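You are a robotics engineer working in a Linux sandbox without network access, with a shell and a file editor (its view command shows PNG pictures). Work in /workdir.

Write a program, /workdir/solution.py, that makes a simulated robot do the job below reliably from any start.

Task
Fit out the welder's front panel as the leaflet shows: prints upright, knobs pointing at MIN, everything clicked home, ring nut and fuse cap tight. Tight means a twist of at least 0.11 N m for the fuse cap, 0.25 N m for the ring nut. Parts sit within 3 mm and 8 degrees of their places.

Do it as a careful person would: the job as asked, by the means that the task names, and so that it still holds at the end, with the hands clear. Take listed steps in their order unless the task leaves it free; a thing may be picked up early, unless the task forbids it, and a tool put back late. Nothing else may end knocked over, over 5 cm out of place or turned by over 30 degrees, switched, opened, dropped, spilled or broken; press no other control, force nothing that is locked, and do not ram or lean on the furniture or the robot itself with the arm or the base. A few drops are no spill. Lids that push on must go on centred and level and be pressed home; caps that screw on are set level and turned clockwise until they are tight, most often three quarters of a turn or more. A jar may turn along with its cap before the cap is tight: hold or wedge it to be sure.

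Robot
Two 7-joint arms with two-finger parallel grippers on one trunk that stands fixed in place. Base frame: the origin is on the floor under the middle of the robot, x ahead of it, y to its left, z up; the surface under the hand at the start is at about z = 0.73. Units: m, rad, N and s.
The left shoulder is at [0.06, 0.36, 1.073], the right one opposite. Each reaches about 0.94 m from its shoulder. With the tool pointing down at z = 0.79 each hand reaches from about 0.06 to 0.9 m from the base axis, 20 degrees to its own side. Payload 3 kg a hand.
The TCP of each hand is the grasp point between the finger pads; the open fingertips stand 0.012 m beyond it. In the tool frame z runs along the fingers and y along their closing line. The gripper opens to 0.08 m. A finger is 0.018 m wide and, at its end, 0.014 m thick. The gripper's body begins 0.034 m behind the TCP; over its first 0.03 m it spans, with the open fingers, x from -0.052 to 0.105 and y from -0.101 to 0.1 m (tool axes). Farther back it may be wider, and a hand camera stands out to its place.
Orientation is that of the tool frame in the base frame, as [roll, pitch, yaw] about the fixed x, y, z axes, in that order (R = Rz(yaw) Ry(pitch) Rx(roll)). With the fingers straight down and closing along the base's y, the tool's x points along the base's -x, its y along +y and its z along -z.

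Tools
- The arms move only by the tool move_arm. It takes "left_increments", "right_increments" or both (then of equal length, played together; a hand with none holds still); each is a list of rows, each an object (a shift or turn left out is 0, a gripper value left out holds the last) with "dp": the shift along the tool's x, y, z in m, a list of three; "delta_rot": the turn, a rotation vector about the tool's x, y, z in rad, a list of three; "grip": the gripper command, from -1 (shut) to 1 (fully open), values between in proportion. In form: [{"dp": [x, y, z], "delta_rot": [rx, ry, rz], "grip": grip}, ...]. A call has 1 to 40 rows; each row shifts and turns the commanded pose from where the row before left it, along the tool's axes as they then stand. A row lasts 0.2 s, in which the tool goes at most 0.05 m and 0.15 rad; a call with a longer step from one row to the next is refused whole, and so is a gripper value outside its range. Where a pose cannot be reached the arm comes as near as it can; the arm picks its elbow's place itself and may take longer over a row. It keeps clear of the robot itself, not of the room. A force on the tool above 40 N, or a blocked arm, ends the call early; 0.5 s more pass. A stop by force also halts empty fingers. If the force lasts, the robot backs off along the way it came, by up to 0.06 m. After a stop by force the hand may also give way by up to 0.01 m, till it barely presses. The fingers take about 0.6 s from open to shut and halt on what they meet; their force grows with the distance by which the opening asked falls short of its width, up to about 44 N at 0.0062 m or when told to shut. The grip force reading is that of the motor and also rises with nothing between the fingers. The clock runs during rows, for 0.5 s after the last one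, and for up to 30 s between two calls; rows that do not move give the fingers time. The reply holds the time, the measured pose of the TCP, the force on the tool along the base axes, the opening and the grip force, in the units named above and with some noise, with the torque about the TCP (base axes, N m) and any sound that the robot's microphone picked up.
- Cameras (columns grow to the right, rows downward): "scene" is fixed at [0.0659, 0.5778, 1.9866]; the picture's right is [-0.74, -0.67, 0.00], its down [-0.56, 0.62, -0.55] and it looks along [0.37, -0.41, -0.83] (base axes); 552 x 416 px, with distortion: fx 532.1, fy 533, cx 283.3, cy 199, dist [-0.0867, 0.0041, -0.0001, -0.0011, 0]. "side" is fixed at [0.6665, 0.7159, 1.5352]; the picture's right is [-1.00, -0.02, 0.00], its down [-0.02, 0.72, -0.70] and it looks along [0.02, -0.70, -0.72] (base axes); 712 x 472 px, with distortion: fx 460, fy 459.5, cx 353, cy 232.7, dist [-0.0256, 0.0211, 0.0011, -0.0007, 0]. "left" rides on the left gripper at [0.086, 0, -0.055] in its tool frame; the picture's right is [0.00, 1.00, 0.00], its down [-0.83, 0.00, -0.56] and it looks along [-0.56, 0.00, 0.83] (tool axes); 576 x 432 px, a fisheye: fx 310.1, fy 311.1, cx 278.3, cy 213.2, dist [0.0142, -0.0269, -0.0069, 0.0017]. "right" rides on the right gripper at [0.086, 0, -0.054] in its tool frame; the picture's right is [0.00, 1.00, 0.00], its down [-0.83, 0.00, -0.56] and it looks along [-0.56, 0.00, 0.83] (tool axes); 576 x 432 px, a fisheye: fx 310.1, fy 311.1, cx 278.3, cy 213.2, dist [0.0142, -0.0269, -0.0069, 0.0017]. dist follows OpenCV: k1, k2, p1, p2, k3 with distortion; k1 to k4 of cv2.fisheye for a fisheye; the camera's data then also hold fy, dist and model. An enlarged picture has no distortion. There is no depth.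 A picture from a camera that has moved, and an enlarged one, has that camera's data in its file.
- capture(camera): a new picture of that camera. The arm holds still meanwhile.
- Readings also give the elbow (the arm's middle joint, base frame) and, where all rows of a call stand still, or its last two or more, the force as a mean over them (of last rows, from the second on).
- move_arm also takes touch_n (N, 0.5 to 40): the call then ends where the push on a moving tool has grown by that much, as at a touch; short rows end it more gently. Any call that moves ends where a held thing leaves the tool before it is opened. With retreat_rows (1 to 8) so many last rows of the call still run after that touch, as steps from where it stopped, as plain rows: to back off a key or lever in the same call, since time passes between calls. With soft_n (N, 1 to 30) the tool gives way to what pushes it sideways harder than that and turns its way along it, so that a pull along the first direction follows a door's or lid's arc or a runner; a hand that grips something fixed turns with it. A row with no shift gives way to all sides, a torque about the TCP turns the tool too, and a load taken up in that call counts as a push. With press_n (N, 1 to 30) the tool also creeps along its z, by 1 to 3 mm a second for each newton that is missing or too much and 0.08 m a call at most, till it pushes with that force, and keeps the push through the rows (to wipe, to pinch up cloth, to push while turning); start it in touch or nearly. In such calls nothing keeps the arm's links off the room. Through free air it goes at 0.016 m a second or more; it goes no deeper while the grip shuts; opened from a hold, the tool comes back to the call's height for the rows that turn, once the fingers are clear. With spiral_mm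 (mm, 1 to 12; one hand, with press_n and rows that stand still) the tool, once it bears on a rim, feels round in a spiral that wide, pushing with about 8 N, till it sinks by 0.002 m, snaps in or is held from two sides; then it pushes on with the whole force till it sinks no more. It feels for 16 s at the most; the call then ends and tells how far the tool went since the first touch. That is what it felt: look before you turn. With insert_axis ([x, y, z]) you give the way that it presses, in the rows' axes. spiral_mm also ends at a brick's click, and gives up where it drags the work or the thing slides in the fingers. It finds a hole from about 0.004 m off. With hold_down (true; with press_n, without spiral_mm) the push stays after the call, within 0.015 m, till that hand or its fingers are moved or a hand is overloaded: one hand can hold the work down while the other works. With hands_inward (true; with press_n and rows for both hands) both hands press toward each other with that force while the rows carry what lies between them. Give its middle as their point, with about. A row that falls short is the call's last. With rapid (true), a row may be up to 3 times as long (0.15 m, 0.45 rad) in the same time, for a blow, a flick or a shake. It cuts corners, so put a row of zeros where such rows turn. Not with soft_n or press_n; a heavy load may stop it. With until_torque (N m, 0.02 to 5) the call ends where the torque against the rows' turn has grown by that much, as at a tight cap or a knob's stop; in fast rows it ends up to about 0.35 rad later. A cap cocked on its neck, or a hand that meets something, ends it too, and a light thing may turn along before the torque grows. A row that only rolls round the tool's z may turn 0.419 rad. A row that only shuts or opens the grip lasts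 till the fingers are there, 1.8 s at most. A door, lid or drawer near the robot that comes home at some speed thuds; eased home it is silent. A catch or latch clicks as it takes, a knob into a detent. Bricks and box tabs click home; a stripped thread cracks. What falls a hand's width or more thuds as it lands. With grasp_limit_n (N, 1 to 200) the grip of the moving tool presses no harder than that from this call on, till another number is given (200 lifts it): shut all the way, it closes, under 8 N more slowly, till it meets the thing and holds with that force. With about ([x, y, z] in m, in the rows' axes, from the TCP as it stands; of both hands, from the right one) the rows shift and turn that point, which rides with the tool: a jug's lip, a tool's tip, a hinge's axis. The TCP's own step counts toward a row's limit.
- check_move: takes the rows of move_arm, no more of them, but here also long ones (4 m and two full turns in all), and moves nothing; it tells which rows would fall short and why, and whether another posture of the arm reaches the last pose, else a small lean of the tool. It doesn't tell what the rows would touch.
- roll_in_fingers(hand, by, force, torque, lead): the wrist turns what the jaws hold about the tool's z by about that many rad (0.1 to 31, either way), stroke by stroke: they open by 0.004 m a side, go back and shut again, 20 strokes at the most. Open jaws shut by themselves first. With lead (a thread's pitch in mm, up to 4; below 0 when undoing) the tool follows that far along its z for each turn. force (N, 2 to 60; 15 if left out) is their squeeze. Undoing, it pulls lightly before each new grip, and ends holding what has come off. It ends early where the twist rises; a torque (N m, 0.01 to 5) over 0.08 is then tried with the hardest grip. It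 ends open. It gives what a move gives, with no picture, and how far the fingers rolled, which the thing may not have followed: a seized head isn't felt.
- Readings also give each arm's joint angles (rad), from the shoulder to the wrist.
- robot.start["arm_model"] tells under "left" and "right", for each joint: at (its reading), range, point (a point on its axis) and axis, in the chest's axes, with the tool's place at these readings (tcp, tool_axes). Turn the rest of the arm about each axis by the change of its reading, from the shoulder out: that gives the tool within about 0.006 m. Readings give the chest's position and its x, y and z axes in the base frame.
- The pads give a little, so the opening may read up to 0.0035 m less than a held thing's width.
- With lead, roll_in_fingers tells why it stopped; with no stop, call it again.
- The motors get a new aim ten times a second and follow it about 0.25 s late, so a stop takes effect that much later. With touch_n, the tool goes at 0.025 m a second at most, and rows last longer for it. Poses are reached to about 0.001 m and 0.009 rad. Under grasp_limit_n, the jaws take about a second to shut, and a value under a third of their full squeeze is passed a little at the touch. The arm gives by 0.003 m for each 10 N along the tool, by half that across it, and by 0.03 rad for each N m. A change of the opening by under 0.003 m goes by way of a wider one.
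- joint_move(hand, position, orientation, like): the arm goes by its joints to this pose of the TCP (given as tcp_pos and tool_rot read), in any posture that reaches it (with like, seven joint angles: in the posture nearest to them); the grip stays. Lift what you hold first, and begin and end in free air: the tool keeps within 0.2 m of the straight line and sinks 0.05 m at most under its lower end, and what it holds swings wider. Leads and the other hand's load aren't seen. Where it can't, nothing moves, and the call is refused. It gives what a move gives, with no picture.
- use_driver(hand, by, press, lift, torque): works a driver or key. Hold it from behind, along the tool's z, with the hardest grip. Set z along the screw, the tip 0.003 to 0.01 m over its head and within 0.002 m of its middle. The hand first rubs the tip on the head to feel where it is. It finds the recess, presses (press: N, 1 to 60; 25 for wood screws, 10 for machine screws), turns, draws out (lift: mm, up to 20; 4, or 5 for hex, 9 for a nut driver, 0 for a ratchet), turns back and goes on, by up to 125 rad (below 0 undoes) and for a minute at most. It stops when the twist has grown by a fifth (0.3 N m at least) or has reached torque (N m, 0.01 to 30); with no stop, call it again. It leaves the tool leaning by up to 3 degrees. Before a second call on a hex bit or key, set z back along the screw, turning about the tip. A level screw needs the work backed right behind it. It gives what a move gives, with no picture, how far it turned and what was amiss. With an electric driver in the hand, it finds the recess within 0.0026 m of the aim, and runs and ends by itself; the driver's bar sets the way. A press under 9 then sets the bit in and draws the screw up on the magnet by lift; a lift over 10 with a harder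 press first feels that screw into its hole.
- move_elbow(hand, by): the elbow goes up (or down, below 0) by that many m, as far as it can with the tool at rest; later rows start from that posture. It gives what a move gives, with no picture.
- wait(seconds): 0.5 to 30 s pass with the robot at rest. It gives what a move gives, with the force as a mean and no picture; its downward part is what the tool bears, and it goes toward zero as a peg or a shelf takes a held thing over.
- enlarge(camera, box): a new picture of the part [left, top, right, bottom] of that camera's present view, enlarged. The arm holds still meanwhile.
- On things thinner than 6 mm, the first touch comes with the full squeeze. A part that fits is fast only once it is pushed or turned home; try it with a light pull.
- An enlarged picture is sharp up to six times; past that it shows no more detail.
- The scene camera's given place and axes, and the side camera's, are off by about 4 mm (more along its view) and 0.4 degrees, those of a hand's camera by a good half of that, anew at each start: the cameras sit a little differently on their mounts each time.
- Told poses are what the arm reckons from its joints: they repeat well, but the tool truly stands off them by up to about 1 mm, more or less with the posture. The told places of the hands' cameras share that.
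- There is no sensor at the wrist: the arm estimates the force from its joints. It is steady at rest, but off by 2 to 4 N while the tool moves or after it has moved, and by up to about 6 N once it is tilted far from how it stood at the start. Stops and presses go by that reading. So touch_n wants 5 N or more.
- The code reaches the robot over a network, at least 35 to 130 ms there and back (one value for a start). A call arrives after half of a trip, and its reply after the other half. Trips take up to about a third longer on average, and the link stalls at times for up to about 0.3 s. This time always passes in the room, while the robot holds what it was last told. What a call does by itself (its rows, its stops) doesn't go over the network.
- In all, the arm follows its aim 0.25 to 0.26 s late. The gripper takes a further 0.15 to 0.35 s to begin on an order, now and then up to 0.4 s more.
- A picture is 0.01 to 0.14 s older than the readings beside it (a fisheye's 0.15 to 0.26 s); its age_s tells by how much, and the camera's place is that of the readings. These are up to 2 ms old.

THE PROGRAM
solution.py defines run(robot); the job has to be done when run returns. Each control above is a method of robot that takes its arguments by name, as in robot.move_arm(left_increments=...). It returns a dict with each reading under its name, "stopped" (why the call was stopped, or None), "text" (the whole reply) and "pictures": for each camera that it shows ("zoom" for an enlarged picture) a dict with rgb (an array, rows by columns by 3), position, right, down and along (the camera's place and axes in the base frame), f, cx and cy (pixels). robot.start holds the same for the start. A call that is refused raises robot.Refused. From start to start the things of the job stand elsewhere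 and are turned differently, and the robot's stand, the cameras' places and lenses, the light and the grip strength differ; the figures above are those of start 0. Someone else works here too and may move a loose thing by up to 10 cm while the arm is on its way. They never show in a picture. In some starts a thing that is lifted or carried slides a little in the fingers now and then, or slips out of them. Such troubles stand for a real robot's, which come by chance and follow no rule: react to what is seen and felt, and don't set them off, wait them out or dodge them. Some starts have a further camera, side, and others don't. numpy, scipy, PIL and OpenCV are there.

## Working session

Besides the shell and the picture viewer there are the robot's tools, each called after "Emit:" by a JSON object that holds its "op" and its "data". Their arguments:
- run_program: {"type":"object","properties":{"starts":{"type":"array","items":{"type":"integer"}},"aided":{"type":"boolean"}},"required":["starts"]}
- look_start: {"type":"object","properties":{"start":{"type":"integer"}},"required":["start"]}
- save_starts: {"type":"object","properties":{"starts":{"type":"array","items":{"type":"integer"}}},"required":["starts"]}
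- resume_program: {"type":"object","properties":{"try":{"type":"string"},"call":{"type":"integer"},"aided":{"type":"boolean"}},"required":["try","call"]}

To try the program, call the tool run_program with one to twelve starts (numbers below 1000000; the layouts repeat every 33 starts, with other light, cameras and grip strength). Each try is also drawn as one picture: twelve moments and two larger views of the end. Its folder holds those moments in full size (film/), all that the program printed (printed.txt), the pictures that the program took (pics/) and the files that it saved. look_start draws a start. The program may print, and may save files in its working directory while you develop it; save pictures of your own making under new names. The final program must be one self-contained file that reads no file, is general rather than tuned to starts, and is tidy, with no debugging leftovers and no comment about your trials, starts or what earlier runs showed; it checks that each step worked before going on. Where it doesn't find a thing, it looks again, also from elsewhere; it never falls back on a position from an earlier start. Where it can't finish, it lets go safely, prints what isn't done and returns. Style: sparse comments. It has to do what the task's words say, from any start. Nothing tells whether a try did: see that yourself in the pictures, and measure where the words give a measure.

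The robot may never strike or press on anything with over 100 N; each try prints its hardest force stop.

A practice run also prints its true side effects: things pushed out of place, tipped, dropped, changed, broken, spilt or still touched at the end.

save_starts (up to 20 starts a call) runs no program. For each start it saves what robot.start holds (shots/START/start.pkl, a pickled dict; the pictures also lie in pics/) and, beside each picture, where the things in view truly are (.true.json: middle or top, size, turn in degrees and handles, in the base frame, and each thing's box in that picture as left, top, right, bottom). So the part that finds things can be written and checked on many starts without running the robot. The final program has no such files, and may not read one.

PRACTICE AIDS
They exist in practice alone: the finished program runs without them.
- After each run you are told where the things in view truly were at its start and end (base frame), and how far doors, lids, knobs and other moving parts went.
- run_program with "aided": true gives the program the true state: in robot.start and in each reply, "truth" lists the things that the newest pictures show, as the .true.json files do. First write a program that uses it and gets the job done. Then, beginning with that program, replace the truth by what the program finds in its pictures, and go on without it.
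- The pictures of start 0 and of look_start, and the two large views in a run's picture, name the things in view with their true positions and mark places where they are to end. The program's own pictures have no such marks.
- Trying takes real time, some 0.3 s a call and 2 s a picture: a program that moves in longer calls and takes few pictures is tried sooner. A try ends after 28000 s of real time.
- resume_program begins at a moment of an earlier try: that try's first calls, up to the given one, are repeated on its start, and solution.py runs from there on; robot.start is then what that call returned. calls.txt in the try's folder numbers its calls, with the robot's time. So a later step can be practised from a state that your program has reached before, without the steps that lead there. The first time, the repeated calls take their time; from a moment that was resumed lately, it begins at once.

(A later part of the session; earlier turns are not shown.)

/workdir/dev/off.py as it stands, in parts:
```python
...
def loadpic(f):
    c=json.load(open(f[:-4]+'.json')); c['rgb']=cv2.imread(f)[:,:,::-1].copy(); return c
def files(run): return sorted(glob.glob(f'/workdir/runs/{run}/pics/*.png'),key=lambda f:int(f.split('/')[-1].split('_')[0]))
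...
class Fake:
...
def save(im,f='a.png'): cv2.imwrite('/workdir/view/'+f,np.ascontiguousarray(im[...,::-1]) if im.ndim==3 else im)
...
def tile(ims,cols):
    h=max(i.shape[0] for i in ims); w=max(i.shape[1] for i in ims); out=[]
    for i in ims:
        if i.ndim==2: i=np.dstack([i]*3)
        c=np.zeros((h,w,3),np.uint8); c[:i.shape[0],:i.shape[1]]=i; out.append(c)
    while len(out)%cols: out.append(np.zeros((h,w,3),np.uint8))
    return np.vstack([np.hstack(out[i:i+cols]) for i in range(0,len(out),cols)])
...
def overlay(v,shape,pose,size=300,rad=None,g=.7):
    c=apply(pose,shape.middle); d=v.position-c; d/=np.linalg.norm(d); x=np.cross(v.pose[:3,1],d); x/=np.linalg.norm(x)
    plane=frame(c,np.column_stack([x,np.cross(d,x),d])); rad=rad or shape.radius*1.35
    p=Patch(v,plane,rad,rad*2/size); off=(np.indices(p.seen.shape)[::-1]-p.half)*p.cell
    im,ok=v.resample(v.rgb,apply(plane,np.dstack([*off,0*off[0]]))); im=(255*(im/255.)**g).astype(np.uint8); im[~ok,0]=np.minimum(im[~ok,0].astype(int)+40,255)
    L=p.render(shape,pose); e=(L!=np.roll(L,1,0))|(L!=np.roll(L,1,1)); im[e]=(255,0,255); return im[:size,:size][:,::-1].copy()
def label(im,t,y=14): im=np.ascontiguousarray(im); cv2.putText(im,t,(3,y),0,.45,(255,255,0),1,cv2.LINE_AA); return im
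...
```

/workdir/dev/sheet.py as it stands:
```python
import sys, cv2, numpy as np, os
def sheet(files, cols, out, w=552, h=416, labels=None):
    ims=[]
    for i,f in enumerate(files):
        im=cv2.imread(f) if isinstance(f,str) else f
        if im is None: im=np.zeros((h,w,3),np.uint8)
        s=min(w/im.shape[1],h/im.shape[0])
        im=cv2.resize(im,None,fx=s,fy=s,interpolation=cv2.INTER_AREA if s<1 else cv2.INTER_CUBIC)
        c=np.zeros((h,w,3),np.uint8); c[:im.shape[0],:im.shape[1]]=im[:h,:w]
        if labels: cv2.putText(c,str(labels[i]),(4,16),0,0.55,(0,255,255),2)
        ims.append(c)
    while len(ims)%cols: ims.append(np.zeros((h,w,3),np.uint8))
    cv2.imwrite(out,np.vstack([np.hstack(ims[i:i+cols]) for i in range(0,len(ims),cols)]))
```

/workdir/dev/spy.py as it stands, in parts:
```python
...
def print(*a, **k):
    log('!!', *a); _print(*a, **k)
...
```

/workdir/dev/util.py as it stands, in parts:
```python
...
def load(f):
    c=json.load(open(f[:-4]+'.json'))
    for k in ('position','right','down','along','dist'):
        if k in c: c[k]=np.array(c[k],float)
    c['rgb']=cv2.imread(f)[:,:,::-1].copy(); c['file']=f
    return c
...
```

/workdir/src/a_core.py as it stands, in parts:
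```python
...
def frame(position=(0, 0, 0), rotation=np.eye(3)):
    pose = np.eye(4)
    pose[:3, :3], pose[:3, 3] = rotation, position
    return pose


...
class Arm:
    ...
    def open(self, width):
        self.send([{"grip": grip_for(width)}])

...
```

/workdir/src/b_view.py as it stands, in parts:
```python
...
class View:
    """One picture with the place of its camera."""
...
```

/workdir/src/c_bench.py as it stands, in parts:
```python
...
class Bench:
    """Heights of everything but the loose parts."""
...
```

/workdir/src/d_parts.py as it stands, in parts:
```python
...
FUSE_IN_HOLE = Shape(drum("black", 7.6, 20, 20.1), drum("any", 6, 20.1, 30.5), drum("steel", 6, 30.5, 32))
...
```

```bash
cd /workdir; cut -c1-260 runs/012_start34/log.txt | awk 'NR<=75'
```

```text
#88 panel [0.6606 -0.0203 0.771] -89.78 arms [-0.103 -0.2827 -0.2647] [[0.3 0.0 0.1 2.3 -4.7 -0.8], [2.1 0.1 2.3 -4.5 2.1 -2.9]]
#88 search vom:80/98/w1372 e0.5,-2.7 y0.3 amm:72/97/w1301 e0.5,-1.4 y-0.6 gar:75/89/w1047 e1.1,-1.5 y1.0 por:77/96/w925 e0.7,-1.6 y2.1 rel:54/74/w102 e0.3,0.4 ovl:64/91/w241 e1.1,-1.0 inb:98/98/w1247 e1.4,0.4 toc:81/93/w1138 e-0.2,-1.0 y41.0 rin:79/78/w1483 e0
#95 inspect volt meter right 2 [volt meter:85/94/w5211 e1.7,0.2 y0.5, power rocker:63/67/w1441 FAR@0.495,0.225 y65.0]
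#96 plan volt meter right final 0.9 pitch 10 at [0.0 0.0 31.6] w 49 open 61 rel 61 goal [0.7263 0.0683 0.7542] tilt 0
#99 last look 90/94/w2452 e0.8,0.2 y0.7 moved [-0.8606 0.0163 0] alone [-0.3923 0.1619 0]
#107 grip 48.3 of 49.0 [-1.1, 1.3, -0.1]
#113 in hand volt meter [[-1.5 1.1 -0.1], tilt, 0, yaw, -90]
#119 insert [1.052 -0.4695 0.0035] snap  or is held from two sides; the commanded pose is now the measured one 48.3 [-1, 0, 1.7]
#123 mounted 62/97/w869 e0.3,0.3,z2.3 y-0.0 dz 2.2 yaw -0.3
#130 inspect amp meter left 2 [amp meter:70/87/w3136 e-0.2,-0.4 y-0.0, speed knob:36/63/w207 FAR@0.774,0.235 T6/0]
#131 check left left hand would fall short: row 12, 13 (row 12: joint 1 at its end (1 is at the shoulder); short by 0.038 m and 0.0 rad; another posture of the arm reaches the last pose)
#131 !! there is no way to take the amp meter
#132 check left left hand would fall short: row 12, 13 (row 12: joint 1 at its end (1 is at the shoulder); short by 0.038 m and 0.0 rad; another posture of the arm reaches the last pose)
#132 !! there is no way to take the amp meter
#133 check left left hand would fall short: row 12, 13 (row 12: joint 1 at its end (1 is at the shoulder); short by 0.038 m and 0.0 rad; another posture of the arm reaches the last pose)
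#133 !! there is no way to take the amp meter
#134 check left left hand would fall short: row 12, 13 (row 12: joint 1 at its end (1 is at the shoulder); short by 0.038 m and 0.0 rad; another posture of the arm reaches the last pose)
#134 !! there is no way to take the amp meter
#135 check left left hand would fall short: row 12, 13 (row 12: joint 1 at its end (1 is at the shoulder); short by 0.038 m and 0.0 rad; another posture of the arm reaches the last pose)
#135 !! there is no way to take the amp meter
#136 check left left hand would fall short: row 12, 13 (row 12: joint 1 at its end (1 is at the shoulder); short by 0.038 m and 0.0 rad; another posture of the arm reaches the last pose)
#136 !! there is no way to take the amp meter
#137 check left left hand would fall short: row 12, 13 (row 12: joint 1 at its end (1 is at the shoulder); short by 0.038 m and 0.0 rad; another posture of the arm reaches the last pose)
#137 !! there is no way to take the amp meter
#137 !! not done: the amp meter
#146 inspect gas rocker left 3 [gas rocker:92/94/w4662 e0.7,-0.9 y0.7, fuse cap:80/82/w1801 FAR@0.862,0.315 y89.8, gas rocker:93/93/w4668 e0.7,-0.8 T1/0, fuse cap:83/83/w1464 FAR@0.859,0.312 T133/0]
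#147 plan gas rocker left stage 3.7 pitch 15 at [0.0 0.0 24.0] w 25 open 37 rel 37 goal [0.45 -0.04 0.73] tilt 0
#150 last look 99/99/w2235 e0.9,-0.7 T1/0 moved [0.0251 0.0455 0.0337] alone [0.1288 -0.0218 0]
#158 grip 24.5 of 24.6 [1.8, 2.1, 0.7]
#161 put down [0.1 0.5 1.2] None
#173 inspect gas rocker right 3 [gas rocker:93/93/w4820 e1.5,0.5 y-0.7, power rocker:36/-25/w8 FAR@0.449,-0.038 y-52.5, gas rocker:94/93/w4945 e1.6,0.5 T1/0, power rocker:65/-20/w17 FAR@0.449,-0.038 T177/0]
#174 plan gas rocker right stage 2.9 pitch 0 at [0.0 0.0 24.0] w 32 open 44 rel 44 goal [0.45 -0.04 0.73] tilt 0
#177 last look 96/93/w1764 e1.7,0.3 T1/0 moved [-0.0084 -0.1344 -0.1701] alone [0 0 0]
#185 grip 31.5 of 31.6 [-0.9, 0.1, 0]
#188 put down [-0.1 0.9 0.8] None
#199 inspect gas rocker right 3 [gas rocker:92/90/w4879 e1.8,0.6 y0.3, power rocker:25/-47/w4 FAR@0.451,-0.039 y-4.2, gas rocker:92/91/w4938 e1.4,0.2 T2/0, power rocker:57/-13/w13 FAR@0.450,-0.039 T168/0]
#201 plan gas rocker left stage 2.9 pitch 0 at [0.0 0.0 24.0] w 32 open 44 rel 44 goal [0.45 -0.04 0.73] tilt 0
#204 last look 94/91/w1678 e1.0,-0.8,z1.1 T2/0 moved [0.1241 -1.136 1.113] alone [0.109 -0.2545 0]
#212 grip 31.2 of 31.6 [2, 0.7, 1]
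#215   . move_arm None stopped in row 5 (left hand): the force on the tool changed by as much as was asked; the commanded pose now lies on the row's line, as far along as the tool got
#216 put down [-0.2 -0.1 1.9] None
#228 inspect gas rocker right 3 [gas rocker:90/89/w4696 e0.5,-0.4 y2.0, power rocker:25/-48/w4 FAR@0.450,-0.039 y-5.6, gas rocker:93/92/w5079 e0.7,-0.1 T1/0, power rocker:61/-27/w16 FAR@0.450,-0.039 T169/0]
#230 plan gas rocker left stage 2.9 pitch 0 at [0.0 0.0 24.0] w 32 open 44 rel 44 goal [0.45 -0.04 0.73] tilt 0
#233 last look 95/93/w1731 e0.4,-1.5 T2/0 moved [0.2 -1.7 1.1] alone [0 0 0]
#241 grip 31.5 of 31.6 [2.5, 1.2, -0.1]
#244 put down [0.6 -0.6 0.7] None
#256 inspect gas rocker right 3 [gas rocker:93/91/w5031 e1.7,-0.1 y0.8, power rocker:26/-48/w4 FAR@0.451,-0.039 y-7.5, gas rocker:93/92/w5104 e1.4,-0.3 T2/0, power rocker:58/-25/w14 FAR@0.450,-0.039 T167/0]
#258 plan gas rocker left stage 2.9 pitch 0 at [0.0 0.0 24.0] w 32 open 44 rel 44 goal [0.45 -0.04 0.73] tilt 0
#261 last look 95/92/w1706 e1.1,-1.2 T2/0 moved [0.1078 -1.087 0.8691] alone [0 0 0]
#269 grip 31.5 of 31.6 [2.1, 1.2, 1.2]
#272 put down [0.4 -0.1 1] None
#284 inspect gas rocker right 3 [gas rocker:92/90/w4940 e1.5,-0.0 y1.1, power rocker:26/-48/w4 FAR@0.451,-0.038 y-5.6, gas rocker:92/91/w5035 e1.3,-0.1 T1/0, power rocker:53/-22/w12 FAR@0.450,-0.038 T168/0]
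#286 plan gas rocker left stage 2.9 pitch 0 at [0.0 0.0 24.0] w 32 open 44 rel 44 goal [0.45 -0.04 0.73] tilt 0
#289 last look 95/94/w1757 e0.7,-1.1 T1/0 moved [-0.2359 -1.151 1.213] alone [0.0541 -0.1183 0]
#296 grip 31.5 of 31.6 [2.1, 1.2, 0.9]
#299   . move_arm None stopped in row 5 (left hand): the force on the tool changed by as much as was asked; the commanded pose now lies on the row's line, as far along as the tool got
#300 put down [-0.3 -0.3 1] None
#312 inspect gas rocker right 3 [gas rocker:93/91/w5114 e1.7,-0.2 y0.3, power rocker:27/-48/w5 FAR@0.450,-0.039 y-6.6, gas rocker:93/92/w5164 e1.6,-0.4 T1/0, power rocker:57/-22/w14 FAR@0.450,-0.039 T169/0]
#314 plan gas rocker left stage 2.9 pitch 0 at [0.0 0.0 24.0] w 32 open 44 rel 44 goal [0.45 -0.04 0.73] tilt 0
#317 last look 94/93/w1702 e1.2,-1.1 T1/0 moved [0.0107 -0.631 1.125] alone [-0.0277 -0.2413 0]
#325 grip 31.5 of 31.6 [0.7, 1.6, 2.8]
#328 put down [0.2 0.2 1.2] None
#330 !! not done: the gas rocker
#336 inspect power rocker left 2 [power rocker:86/92/w3716 e0.5,-0.9 y1.0, voltage knob:56/77/w849 FAR@0.670,0.436 y102.6]
#337 check left left hand would fall short: row 7, 8 (row 7: joint 1 at its end (1 is at the shoulder); short by 0.114 m and 0.017 rad; another posture of the arm reaches the last pose)
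#338 check left left hand would fall short: row 12, 13 (row 12: joint 1 at its end (1 is at the shoulder); short by 0.114 m and 0.017 rad; another posture of the arm reaches the last pose)
#338 !! there is no way to take the power rocker
#339 check left left hand would fall short: row 7, 8 (row 7: joint 1 at its end (1 is at the shoulder); short by 0.114 m and 0.017 rad; another posture of the arm reaches the last pose)
#340 check left left hand would fall short: row 12, 13 (row 12: joint 1 at its end (1 is at the shoulder); short by 0.114 m and 0.017 rad; another posture of the arm reaches the last pose)
#340 !! there is no way to take the power rocker
#341 check left left hand would fall short: row 7, 8 (row 7: joint 1 at its end (1 is at the shoulder); short by 0.114 m and 0.017 rad; another posture of the arm reaches the last pose)
#342 check left left hand would fall short: row 12, 13 (row 12: joint 1 at its end (1 is at the shoulder); short by 0.114 m and 0.017 rad; another posture of the arm reaches the last pose)
#342 !! there is no way to take the power rocker
#343 check left left hand would fall short: row 7, 8 (row 7: joint 1 at its end (1 is at the shoulder); short by 0.114 m and 0.017 rad; another posture of the arm reaches the last pose)
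#344 check left left hand would fall short: row 12, 13 (row 12: joint 1 at its end (1 is at the shoulder); short by 0.114 m and 0.017 rad; another posture of the arm reaches the last pose)
```

```bash
cd /workdir; grep -v "check left\|no way" runs/012_start34/log.txt | awk 'NR>52' | grep -v "plan \|grip " | cut -c1-190 | sed 's/; the commanded pose is now the measured one//; s/ or is held from two sides//' | head -90; echo; grep "ring nut\|panel\|check" runs/012_start36/log.txt | cut -c1-200 | uniq -f1 | head -8; grep -A1 "plan ring" runs/012_start36/log.txt | grep last | head -2
```

```text
#361 last look 56/93/w199 e0.1,0.1 moved [-0.4516 0.2954 0] alone [-0.1906 0.1783 0]
#375 in hand ready lens [[-0.472 -0.0387 -0.0002], tilt, 0, yaw, -43]
#381 insert [-0.4813 -0.2748 -0.616] snap  15.8 [-1.1, 1.5, 1.5]
#385 mounted 31/36/w16 e0.9,0.1 dz -0.9 yaw 76.7
#391 inspect overheat lens right 2 [overheat lens:58/91/w617 e1.5,-0.5]
#395 last look 57/92/w198 e1.3,-0.4 moved [-0.2538 0.0982 0] alone [-0.2277 0.1602 0]
#408 in hand overheat lens [[0.2 1.3 1.6], tilt, 0, yaw, -120]
#414 insert [-0.885 -0.6752 -1.116] snap  16.0 [-3.2, 0.9, 1.5]
#418 mounted 52/76/w95 e1.1,0.1 dz -0.7 yaw 91.6
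#425 inspect insulating bush left 2 [insulating bush:98/98/w4129 e0.7,-0.6]
#429 last look 99/98/w1601 e0.9,-0.6 moved [0.155 -0.0588 0] alone [0 0 0]
#443 in hand insulating bush [[-1.1 1.9 0.1], tilt, 0, yaw, -172]
#449 insert [1.8 -0.4 -1.0] None  38.2 [0.2, 2.8, 2.9]
#453 mounted 97/97/w1213 e-0.4,-1.8,z-1.3 dz -0.9 yaw 115.5
#459 inspect torch connector left 2 [torch connector:48/48/w747 e-0.2,-1.3 y1.5, torch connector:43/43/w366 e-0.5,-1.0,z3.7 T169/0]
#463 last look 77/79/w1020 e-0.2,-1.3 y1.9 moved [-0.0543 0.0023 0] alone [-0.0434 -0.1506 0]
#477 in hand torch connector [[-1.19 -0.629 -0.1002], tilt, 1, yaw, -92]
#483 insert [1.2 2.8 0.1] None  25.5 [0.8, 1.1, 1.9]
#487 mounted 73/78/w777 e0.6,-1.8 y-5.6 dz 1.2 yaw -7.8
#497 inspect ring nut right 3 [ring nut:86/86/w6066 e0.0,-1.5, fuse cap:62/62/w799 FAR@0.766,-0.347 y20.8, gas rocker:50/30/w287 FAR@0.756,-0.349 y-154.1, gas rocker:94/84/w3384 FAR@0.755,-0
#501 last look 88/88/w2407 e0.3,-1.6 moved [0.2301 -0.072 0] alone [0.0286 -0.401 0]
#515 in hand ring nut [[-0.214 0.3032 -1.2], tilt, 0, yaw, 3]
#521 insert [-0.5193 -0.377 1.284] None  50.0 [-2, 1.2, 1.5]
#522 roll 12.01 None None [0.6003 -0.0528 0.7981]
#523 roll 7.051 the twist at the wrist rose to the torque asked for None [0.6001 -0.0532 0.7966]
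#527 mounted 13/13/w7 e0.8,-0.2,z-2.1 dz -2.3 yaw 85.5
#536 fuse [100/84/w504 FAR@0.620,-0.379, 87/72/w326 FAR@0.624,-0.370, -6/23/w0 e0.0,-0.7, 24/11/w4 FAR@0.678,-0.363, 74/60/w197 FAR@0.622,-0.372, 11/-2/w0 FAR@0.671,-0.284]
#545 inspect fuse right 3 [fuse:100/84/w1413 FAR@0.626,-0.372, fuse:37/80/w539 FAR@0.625,-0.373 T6/0, fuse cap:77/74/w1661 e0.7,-1.5 y179.9, fuse:37/80/w544 FAR@0.625,-0.373 T172/0, fuse cap
#549 last look 71/58/w217 FAR@0.629,-0.368 moved [3.1 3.5 0.0] alone [2.6 0.9 0.0]
#549 !! the fuse has moved
#558 inspect fuse right 3 [fuse:100/84/w1415 FAR@0.626,-0.371, fuse:36/81/w517 FAR@0.625,-0.372 T8/0, fuse cap:77/73/w1650 e0.7,-1.8 y-179.3, fuse:37/81/w538 FAR@0.625,-0.373 T172/0, fuse ca
#562 last look 63/50/w148 FAR@0.628,-0.367 moved [2.4 3.4 0.0] alone [4.6 -2.4 0.0]
#562 !! the fuse has moved
#571 inspect fuse right 3 [fuse:100/83/w1409 FAR@0.626,-0.374, fuse:36/79/w493 FAR@0.625,-0.372 T7/0, fuse cap:77/73/w1673 e0.8,-1.8 y179.6, fuse:35/80/w518 FAR@0.623,-0.376 T160/0, fuse cap
#575 last look 65/52/w168 FAR@0.627,-0.375 moved [1.7 -1.5 0.0] alone [2.4 2.6 0.0]
#575 !! the fuse has moved
#584 inspect fuse right 3 [fuse:100/84/w1425 FAR@0.625,-0.374, fuse:36/81/w537 FAR@0.624,-0.373 T12/0, fuse cap:77/74/w1697 e0.5,-1.5 y-178.0, fuse:36/82/w537 FAR@0.624,-0.372 T167/0, fuse c
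#588 last look 63/50/w149 FAR@0.628,-0.375 moved [2.6 -1.1 0.0] alone [0 0 0]
#592   . move_arm None stopped in row 4 (right hand): the force on the tool changed by as much as was asked; the commanded pose now lies on the row's line, as far along as the tool got
#592 blocked [-0.4 -0.6 19.5] stopped in row 4 (right hand): the force on the tool changed by as much as was asked; the commanded pose now lies on the row's line, as far along as the tool go
#593 !! the fingers do not get to the fuse
#602 inspect fuse right 3 [fuse:100/84/w1421 FAR@0.626,-0.372, fuse:16/47/w92 FAR@0.625,-0.373, fuse cap:73/69/w1421 e0.7,-1.7 y177.7, fuse:30/77/w368 FAR@0.624,-0.372 T160/0, fuse cap:67/67
#606 last look 68/54/w187 FAR@0.627,-0.374 moved [1.5 -2.3 0.0] alone [3.1 0.8 0.0]
#606 !! the fuse has moved
#615 inspect fuse right 3 [fuse:100/84/w1416 FAR@0.626,-0.371, fuse:37/81/w546 FAR@0.625,-0.373 T6/0, fuse cap:77/75/w1712 e0.6,-1.6 y177.5, fuse:35/84/w551 FAR@0.621,-0.374 T152/0, fuse cap
#619 last look 60/47/w127 FAR@0.626,-0.371 moved [0.4667 0.2917 0] alone [3.4 5.6 0.0]
#619 !! the fuse has moved
#628 inspect fuse right 3 [fuse:100/84/w1406 FAR@0.626,-0.373, fuse:37/81/w554 FAR@0.624,-0.374 T12/0, fuse cap:79/74/w1765 e-0.3,-0.4 y5.9, fuse:35/81/w532 FAR@0.622,-0.375 T159/0, fuse cap
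#632 last look 70/57/w206 FAR@0.628,-0.375 moved [1.4 -2.4 0.0] alone [0 0 0]
#636   . move_arm None stopped in row 5 (right hand): the force on the tool changed by as much as was asked; the commanded pose now lies on the row's line, as far along as the tool got
#636 blocked [0.4 -0.2 19.5] stopped in row 5 (right hand): the force on the tool changed by as much as was asked; the commanded pose now lies on the row's line, as far along as the tool got
#637 !! the fingers do not get to the fuse
#637 !! not done: the fuse
#647 inspect fuse cap left 3 [fuse cap:-38/-42/w0 FAR@0.748,0.776 T48/0, gas rocker:-21/43/w0 FAR@0.743,0.775 T53/0]
#656 inspect fuse cap left 3 [fuse cap:0/33/w0 FAR@0.652,0.786 T89/0]
#668 search amm:70/87/w3136 e-0.2,-0.4 y-0.0 gar:60/60/w216 e-1.8,-0.8 y0.1 por:86/92/w3716 e0.5,-0.9 y1.0 fuf:100/84/w1406 FAR@0.626,-0.373 fuc:29/29/w7 FAR@0.567,0.781 T108/0 plt:73/77/w73
#724 search amm:75/97/w1408 e-0.7,-0.2 y-1.0 gar:86/96/w1060 e0.2,-1.3 y0.0 por:76/96/w890 e0.1,-1.2 y-1.3 fuf:NONE fuc:54/47/w160 e-0.3,-0.7 y1.3 plt:77/82/w882 e-0.1,-0.7 mit:61/96/w647 e0
#733 inspect fuse cap right 3 [fuse cap:83/81/w2009 e0.8,-1.4 y-173.8]
#737 last look 87/84/w801 e0.9,-1.4 y-176.2 moved [0.1271 -0.0616 0] alone [0 0 0]
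#751 in hand fuse cap [[-0.3877 0.2586 0.3999], tilt, 2, yaw, 95]
#757 insert [-1.101 -0.5933 -0.516] None  22.0 [-0.1, 1.2, 0.2]
#758 roll 12.01 None None [0.6039 -0.1251 0.7965]
#759 roll 6.37 the twist at the wrist rose to the torque asked for None [0.604 -0.1252 0.7963]
#763 mounted 10/4/w1 e1.1,-0.2,z-1.4 y4.0 dz -1.7 yaw -160.2
#769 inspect plus terminal right 2 [plus terminal:91/92/w3859 e1.3,-0.2]
#773 last look 87/88/w1277 e1.3,-0.7 moved [0.0246 -0.524 0] alone [0.1556 -0.3034 0]
#785 in hand plus terminal [[-0.7 0.7 -3.0], tilt, 0, yaw, 126]
#791 insert [-0.1 -0.5 1.4] snap  30.5 [-1.8, 1.7, 1]
#795 mounted 91/92/w1126 e0.5,-0.2 dz -2.2 yaw 66.7
#802 inspect minus terminal left 2 [minus terminal:86/88/w3587 e-0.4,0.3]
#806 last look 80/91/w1101 e-0.4,0.6 moved [0.0683 0.2537 0] alone [-0.0133 0.0701 0]
#820 in hand minus terminal [[-1.024 -0.1087 -0.5], tilt, 1, yaw, -35]
#823 insert [0.8 1.4 -1.8] snap  31.2 [1.9, 1, 4]
#827 mounted 45/92/w275 e0.1,-0.8,z-1.8 dz -2.5 yaw 72.8
#834 inspect voltage knob right 2 [voltage knob:88/96/w2664 e0.8,-1.1 y1.0, voltage knob:79/84/w1486 e2.6,-1.0,z-2.9 y5.4]
#838 last look 87/97/w1006 e1.2,-1.0 y-2.4 moved [0.4071 0.0219 0] alone [0.0868 -0.0583 0]
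#852 in hand voltage knob [[-0.1 1.5 0.7], tilt, 1, yaw, -87]
#858 insert [-0.0 -0.9 -3.6] snap  23.5 [-1.1, 0.5, -0.6]
#862 mounted 42/87/w175 e0.3,0.0 y0.2 dz -0.5 yaw 2.9
#869 inspect speed knob left 2 [speed knob:90/96/w2879 e-0.3,0.0 y-0.9, speed knob:76/75/w1251 e-0.5,-0.2,z-2.9 y3.2]
#873 last look 88/97/w1022 e-0.2,0.1 y0.3 moved [0.0826 0.0225 0] alone [0 0 0]
#885 in hand speed knob [[-2.0 -0.4 0.7], tilt, 1, yaw, -91]
#891 insert [1.6 1.3 0.6] snap  23.0 [2.5, 0.7, 2.5]
#895 mounted -30/-37/w0 e0.4,-0.5,z-4.8 y-2.5 dz -4.6 yaw -3.7

#88 panel [0.6604 -0.0698 0.7706] -89.84 arms [0.4875 -0.0898 0.0848] [[-1.6 -1.5 3.8 1.7 -1.9 0.6], [1.9 -1.0 -1.9 -1.9 0.1 -1.6]]
#131 check left left hand would fall short: row 9, 10 (row 9: joint 1 at its end (1 is at the shoulder); short by 0.069 m and 0.052 rad; another posture of the arm reaches the last pose)
#132 check left left hand would fall short: row 6, 7 (row 6: joint 1 at its end (1 is at the shoulder); short by 0.069 m and 0.052 rad; another posture of the arm reaches the last pose)
#133 check left left hand would fall short: row 9, 10 (row 9: joint 1 at its end (1 is at the shoulder); short by 0.069 m and 0.052 rad; another posture of the arm reaches the last pose)
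#134 check left left hand would fall short: row 6, 7 (row 6: joint 1 at its end (1 is at the shoulder); short by 0.069 m and 0.052 rad; another posture of the arm reaches the last pose)
#135 check left left hand would fall short: row 9, 10 (row 9: joint 1 at its end (1 is at the shoulder); short by 0.069 m and 0.052 rad; another posture of the arm reaches the last pose)
#136 check left left hand would fall short: row 6, 7 (row 6: joint 1 at its end (1 is at the shoulder); short by 0.069 m and 0.052 rad; another posture of the arm reaches the last pose)
#137 check left left hand would fall short: row 9, 10 (row 9: joint 1 at its end (1 is at the shoulder); short by 0.069 m and 0.052 rad; another posture of the arm reaches the last pose)
#386 last look 94/94/w1883 e1.1,1.0 T16/0 moved [3.9 4.6 -1.8] alone [0.056 1.21 0]
#399 last look 92/91/w1694 e0.8,1.5,z-1.6 T20/0 moved [5.3 4.9 -2.7] alone [0.4329 1.251 0]
```

```bash
cd /workdir; python3 - <<'EOF'
L=[l.split() for l in open('runs/012_start34/calls.txt') if l[0].isdigit()]
t=[float(l[1]) for l in L]; n=[l[3] for l in L]
def show(a,b): print(' '.join(f"{i+1}{n[i][0] if n[i]!='check_move' else 'K'}:{t[i]-t[i-1]:.1f}" for i in range(a,b)))
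show(1,123); print(); show(763,828)
EOF
cat > /tmp/t3.py <<'EOF'
exec(open('/workdir/dev/off.py').read())
ims=[]
for n in (530,533,536,527,763,895,385,862):
    f=glob.glob(f'/workdir/runs/012_start34/pics/{n:03d}_*.png')
    if not f: print('no',n); continue
    im=cv2.imread(f[0])[...,::-1]; ims.append(label(cv2.resize((255*(im/255.)**.7).astype(np.uint8),(380,380),interpolation=cv2.INTER_AREA),str(n)))
save(tile(ims,4))
EOF
rm -f view/a.png; python3 /tmp/t3.py; ls runs/012_start34/pics | sed -n 70,76p
```

```text
2m:2.0 3m:3.0 4m:1.5 5c:0.2 6m:1.4 7m:0.9 8c:0.1 9m:1.5 10m:0.8 11c:0.1 12m:1.9 13m:0.8 14c:0.2 15m:1.4 16m:0.9 17c:0.1 18m:1.5 19m:0.8 20c:0.1 21m:2.7 22m:0.8 23c:0.1 24m:2.3 25m:1.6 26c:0.1 27m:2.2 28m:1.6 29c:0.1 30m:3.3 31m:2.2 32m:0.8 33c:0.1 34m:1.7 35m:0.8 36c:0.1 37m:1.5 38m:0.8 39c:0.1 40m:2.0 41m:0.8 42c:0.1 43m:1.6 44m:0.9 45c:0.1 46m:1.5 47m:0.8 48c:0.1 49m:3.0 50m:0.8 51c:0.1 52m:1.7 53m:0.8 54c:0.1 55m:1.5 56m:0.8 57c:0.1 58m:14.0 59m:0.9 60e:0.1 61m:1.9 62m:0.8 63e:0.1 64m:2.7 65m:0.8 66e:0.1 67m:2.9 68m:0.8 69e:0.2 70m:2.2 71m:0.9 72e:0.1 73m:5.1 74m:6.3 75m:0.8 76e:0.1 77m:2.3 78m:0.8 79e:0.1 80m:4.1 81m:0.8 82e:0.2 83m:1.5 84m:0.8 85e:0.1 86m:2.7 87m:0.8 88e:0.2 89m:25.7 90m:4.9 91m:0.9 92e:0.1 93m:5.1 94m:0.8 95e:0.1 96K:0.9 97m:2.2 98m:0.9 99e:0.1 100m:1.1 101m:0.8 102m:0.8 103m:2.0 104m:0.9 105m:0.8 106m:0.8 107m:1.7 108m:1.5 109m:6.4 110m:0.8 111m:0.9 112m:0.8 113e:0.1 114m:1.7 115m:0.9 116m:0.8 117m:0.8 118m:3.2 119m:0.8 120m:1.6 121m:1.4 122m:0.8 123e:0.2

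764m:3.4 765m:0.8 766e:0.1 767m:4.3 768m:0.9 769e:0.1 770K:0.5 771m:2.7 772m:0.8 773e:0.2 774m:1.0 775m:2.0 776m:0.8 777m:0.8 778m:1.0 779m:1.7 780m:1.5 781m:2.6 782m:0.8 783m:0.8 784m:0.8 785e:0.2 786m:1.6 787m:0.9 788m:0.8 789m:0.9 790m:3.0 791m:0.8 792m:1.6 793m:1.4 794m:0.8 795e:0.1 796m:3.9 797m:5.9 798m:0.8 799e:0.2 800m:5.0 801m:0.9 802e:0.1 803K:0.6 804m:3.0 805m:0.9 806e:0.1 807m:0.9 808m:0.9 809m:0.8 810m:2.0 811m:0.9 812m:0.8 813m:0.8 814m:1.7 815m:1.5 816m:2.2 817m:0.8 818m:0.9 819m:0.8 820e:0.1 821m:1.7 822m:4.0 823m:0.8 824m:1.2 825m:1.5 826m:0.8 827e:0.1 828m:3.4
no 530
no 536
no 527
no 895
no 385
no 862
118_zoom.png
134_zoom.json
134_zoom.png
145_zoom.json
145_zoom.png
150_zoom.json
150_zoom.png
```

View /workdir/view/a.png

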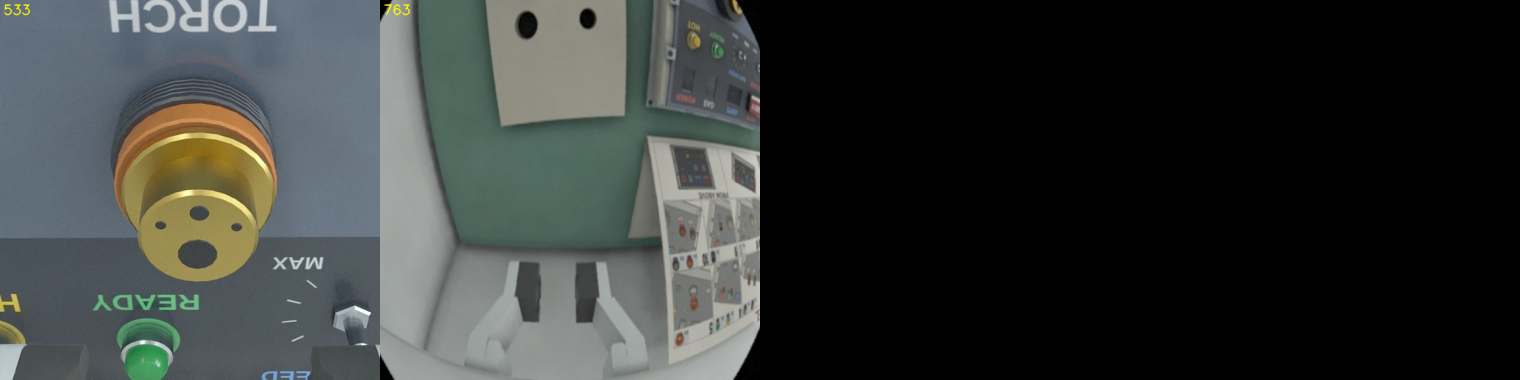

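```bash
cd /workdir; cat >> dev/off.py <<'EOF'
class Run:
    def __init__(s,run):
        s.dir=glob.glob(f'/workdir/runs/{run}*')[0]; d=pickle.load(open(s.dir+'/data.pkl','rb')); s.__dict__.update(d)
        fs=[f for f in files(s.dir.split('/')[-1]) if not f.split('/')[-1].startswith('000')]
        assert len(fs)==len(s.pics),(len(fs),len(s.pics))
        s.by={p['n']:dict(p,file=f) for p,f in zip(s.pics,fs)}
        s.B=Bench.__new__(Bench); s.B.__dict__.update(d['bench'])
    def view(s,n):
        p=s.by[n]; a=Fake(p['hand']); a.pose=p['pose']; a.opening=p['opening']; a.correction=p['correction']; a.mat_hues=[p['hues']]*9
        return View(loadpic(p['file']),a)
    def before(s,n,k): return [m for m in s.by if m<=n][-k:]
    def im(s,n,size=380,g=.7): return label(cv2.resize((255*(cv2.imread(s.by[n]['file'])[...,::-1]/255.)**g).astype(np.uint8),(size,size),interpolation=cv2.INTER_AREA),str(n))
EOF
cat > /tmp/t3.py <<'EOF'
exec(open('/workdir/dev/off.py').read())
R=Run('012_start34'); ims=[R.im(n) for n in R.before(536,3)[:2]+[527,763,895,385]]
for n in R.before(536,3)[:2]:
    ims.append(cv2.resize(overlay(R.view(n),FUSE_IN_HOLE,frame([.616,-.3017,.734]),190,.018),(380,380),interpolation=cv2.INTER_CUBIC))
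save(tile(ims,4))
EOF
rm -f view/a.png; python3 /tmp/t3.py
```

```text
(no output)
```

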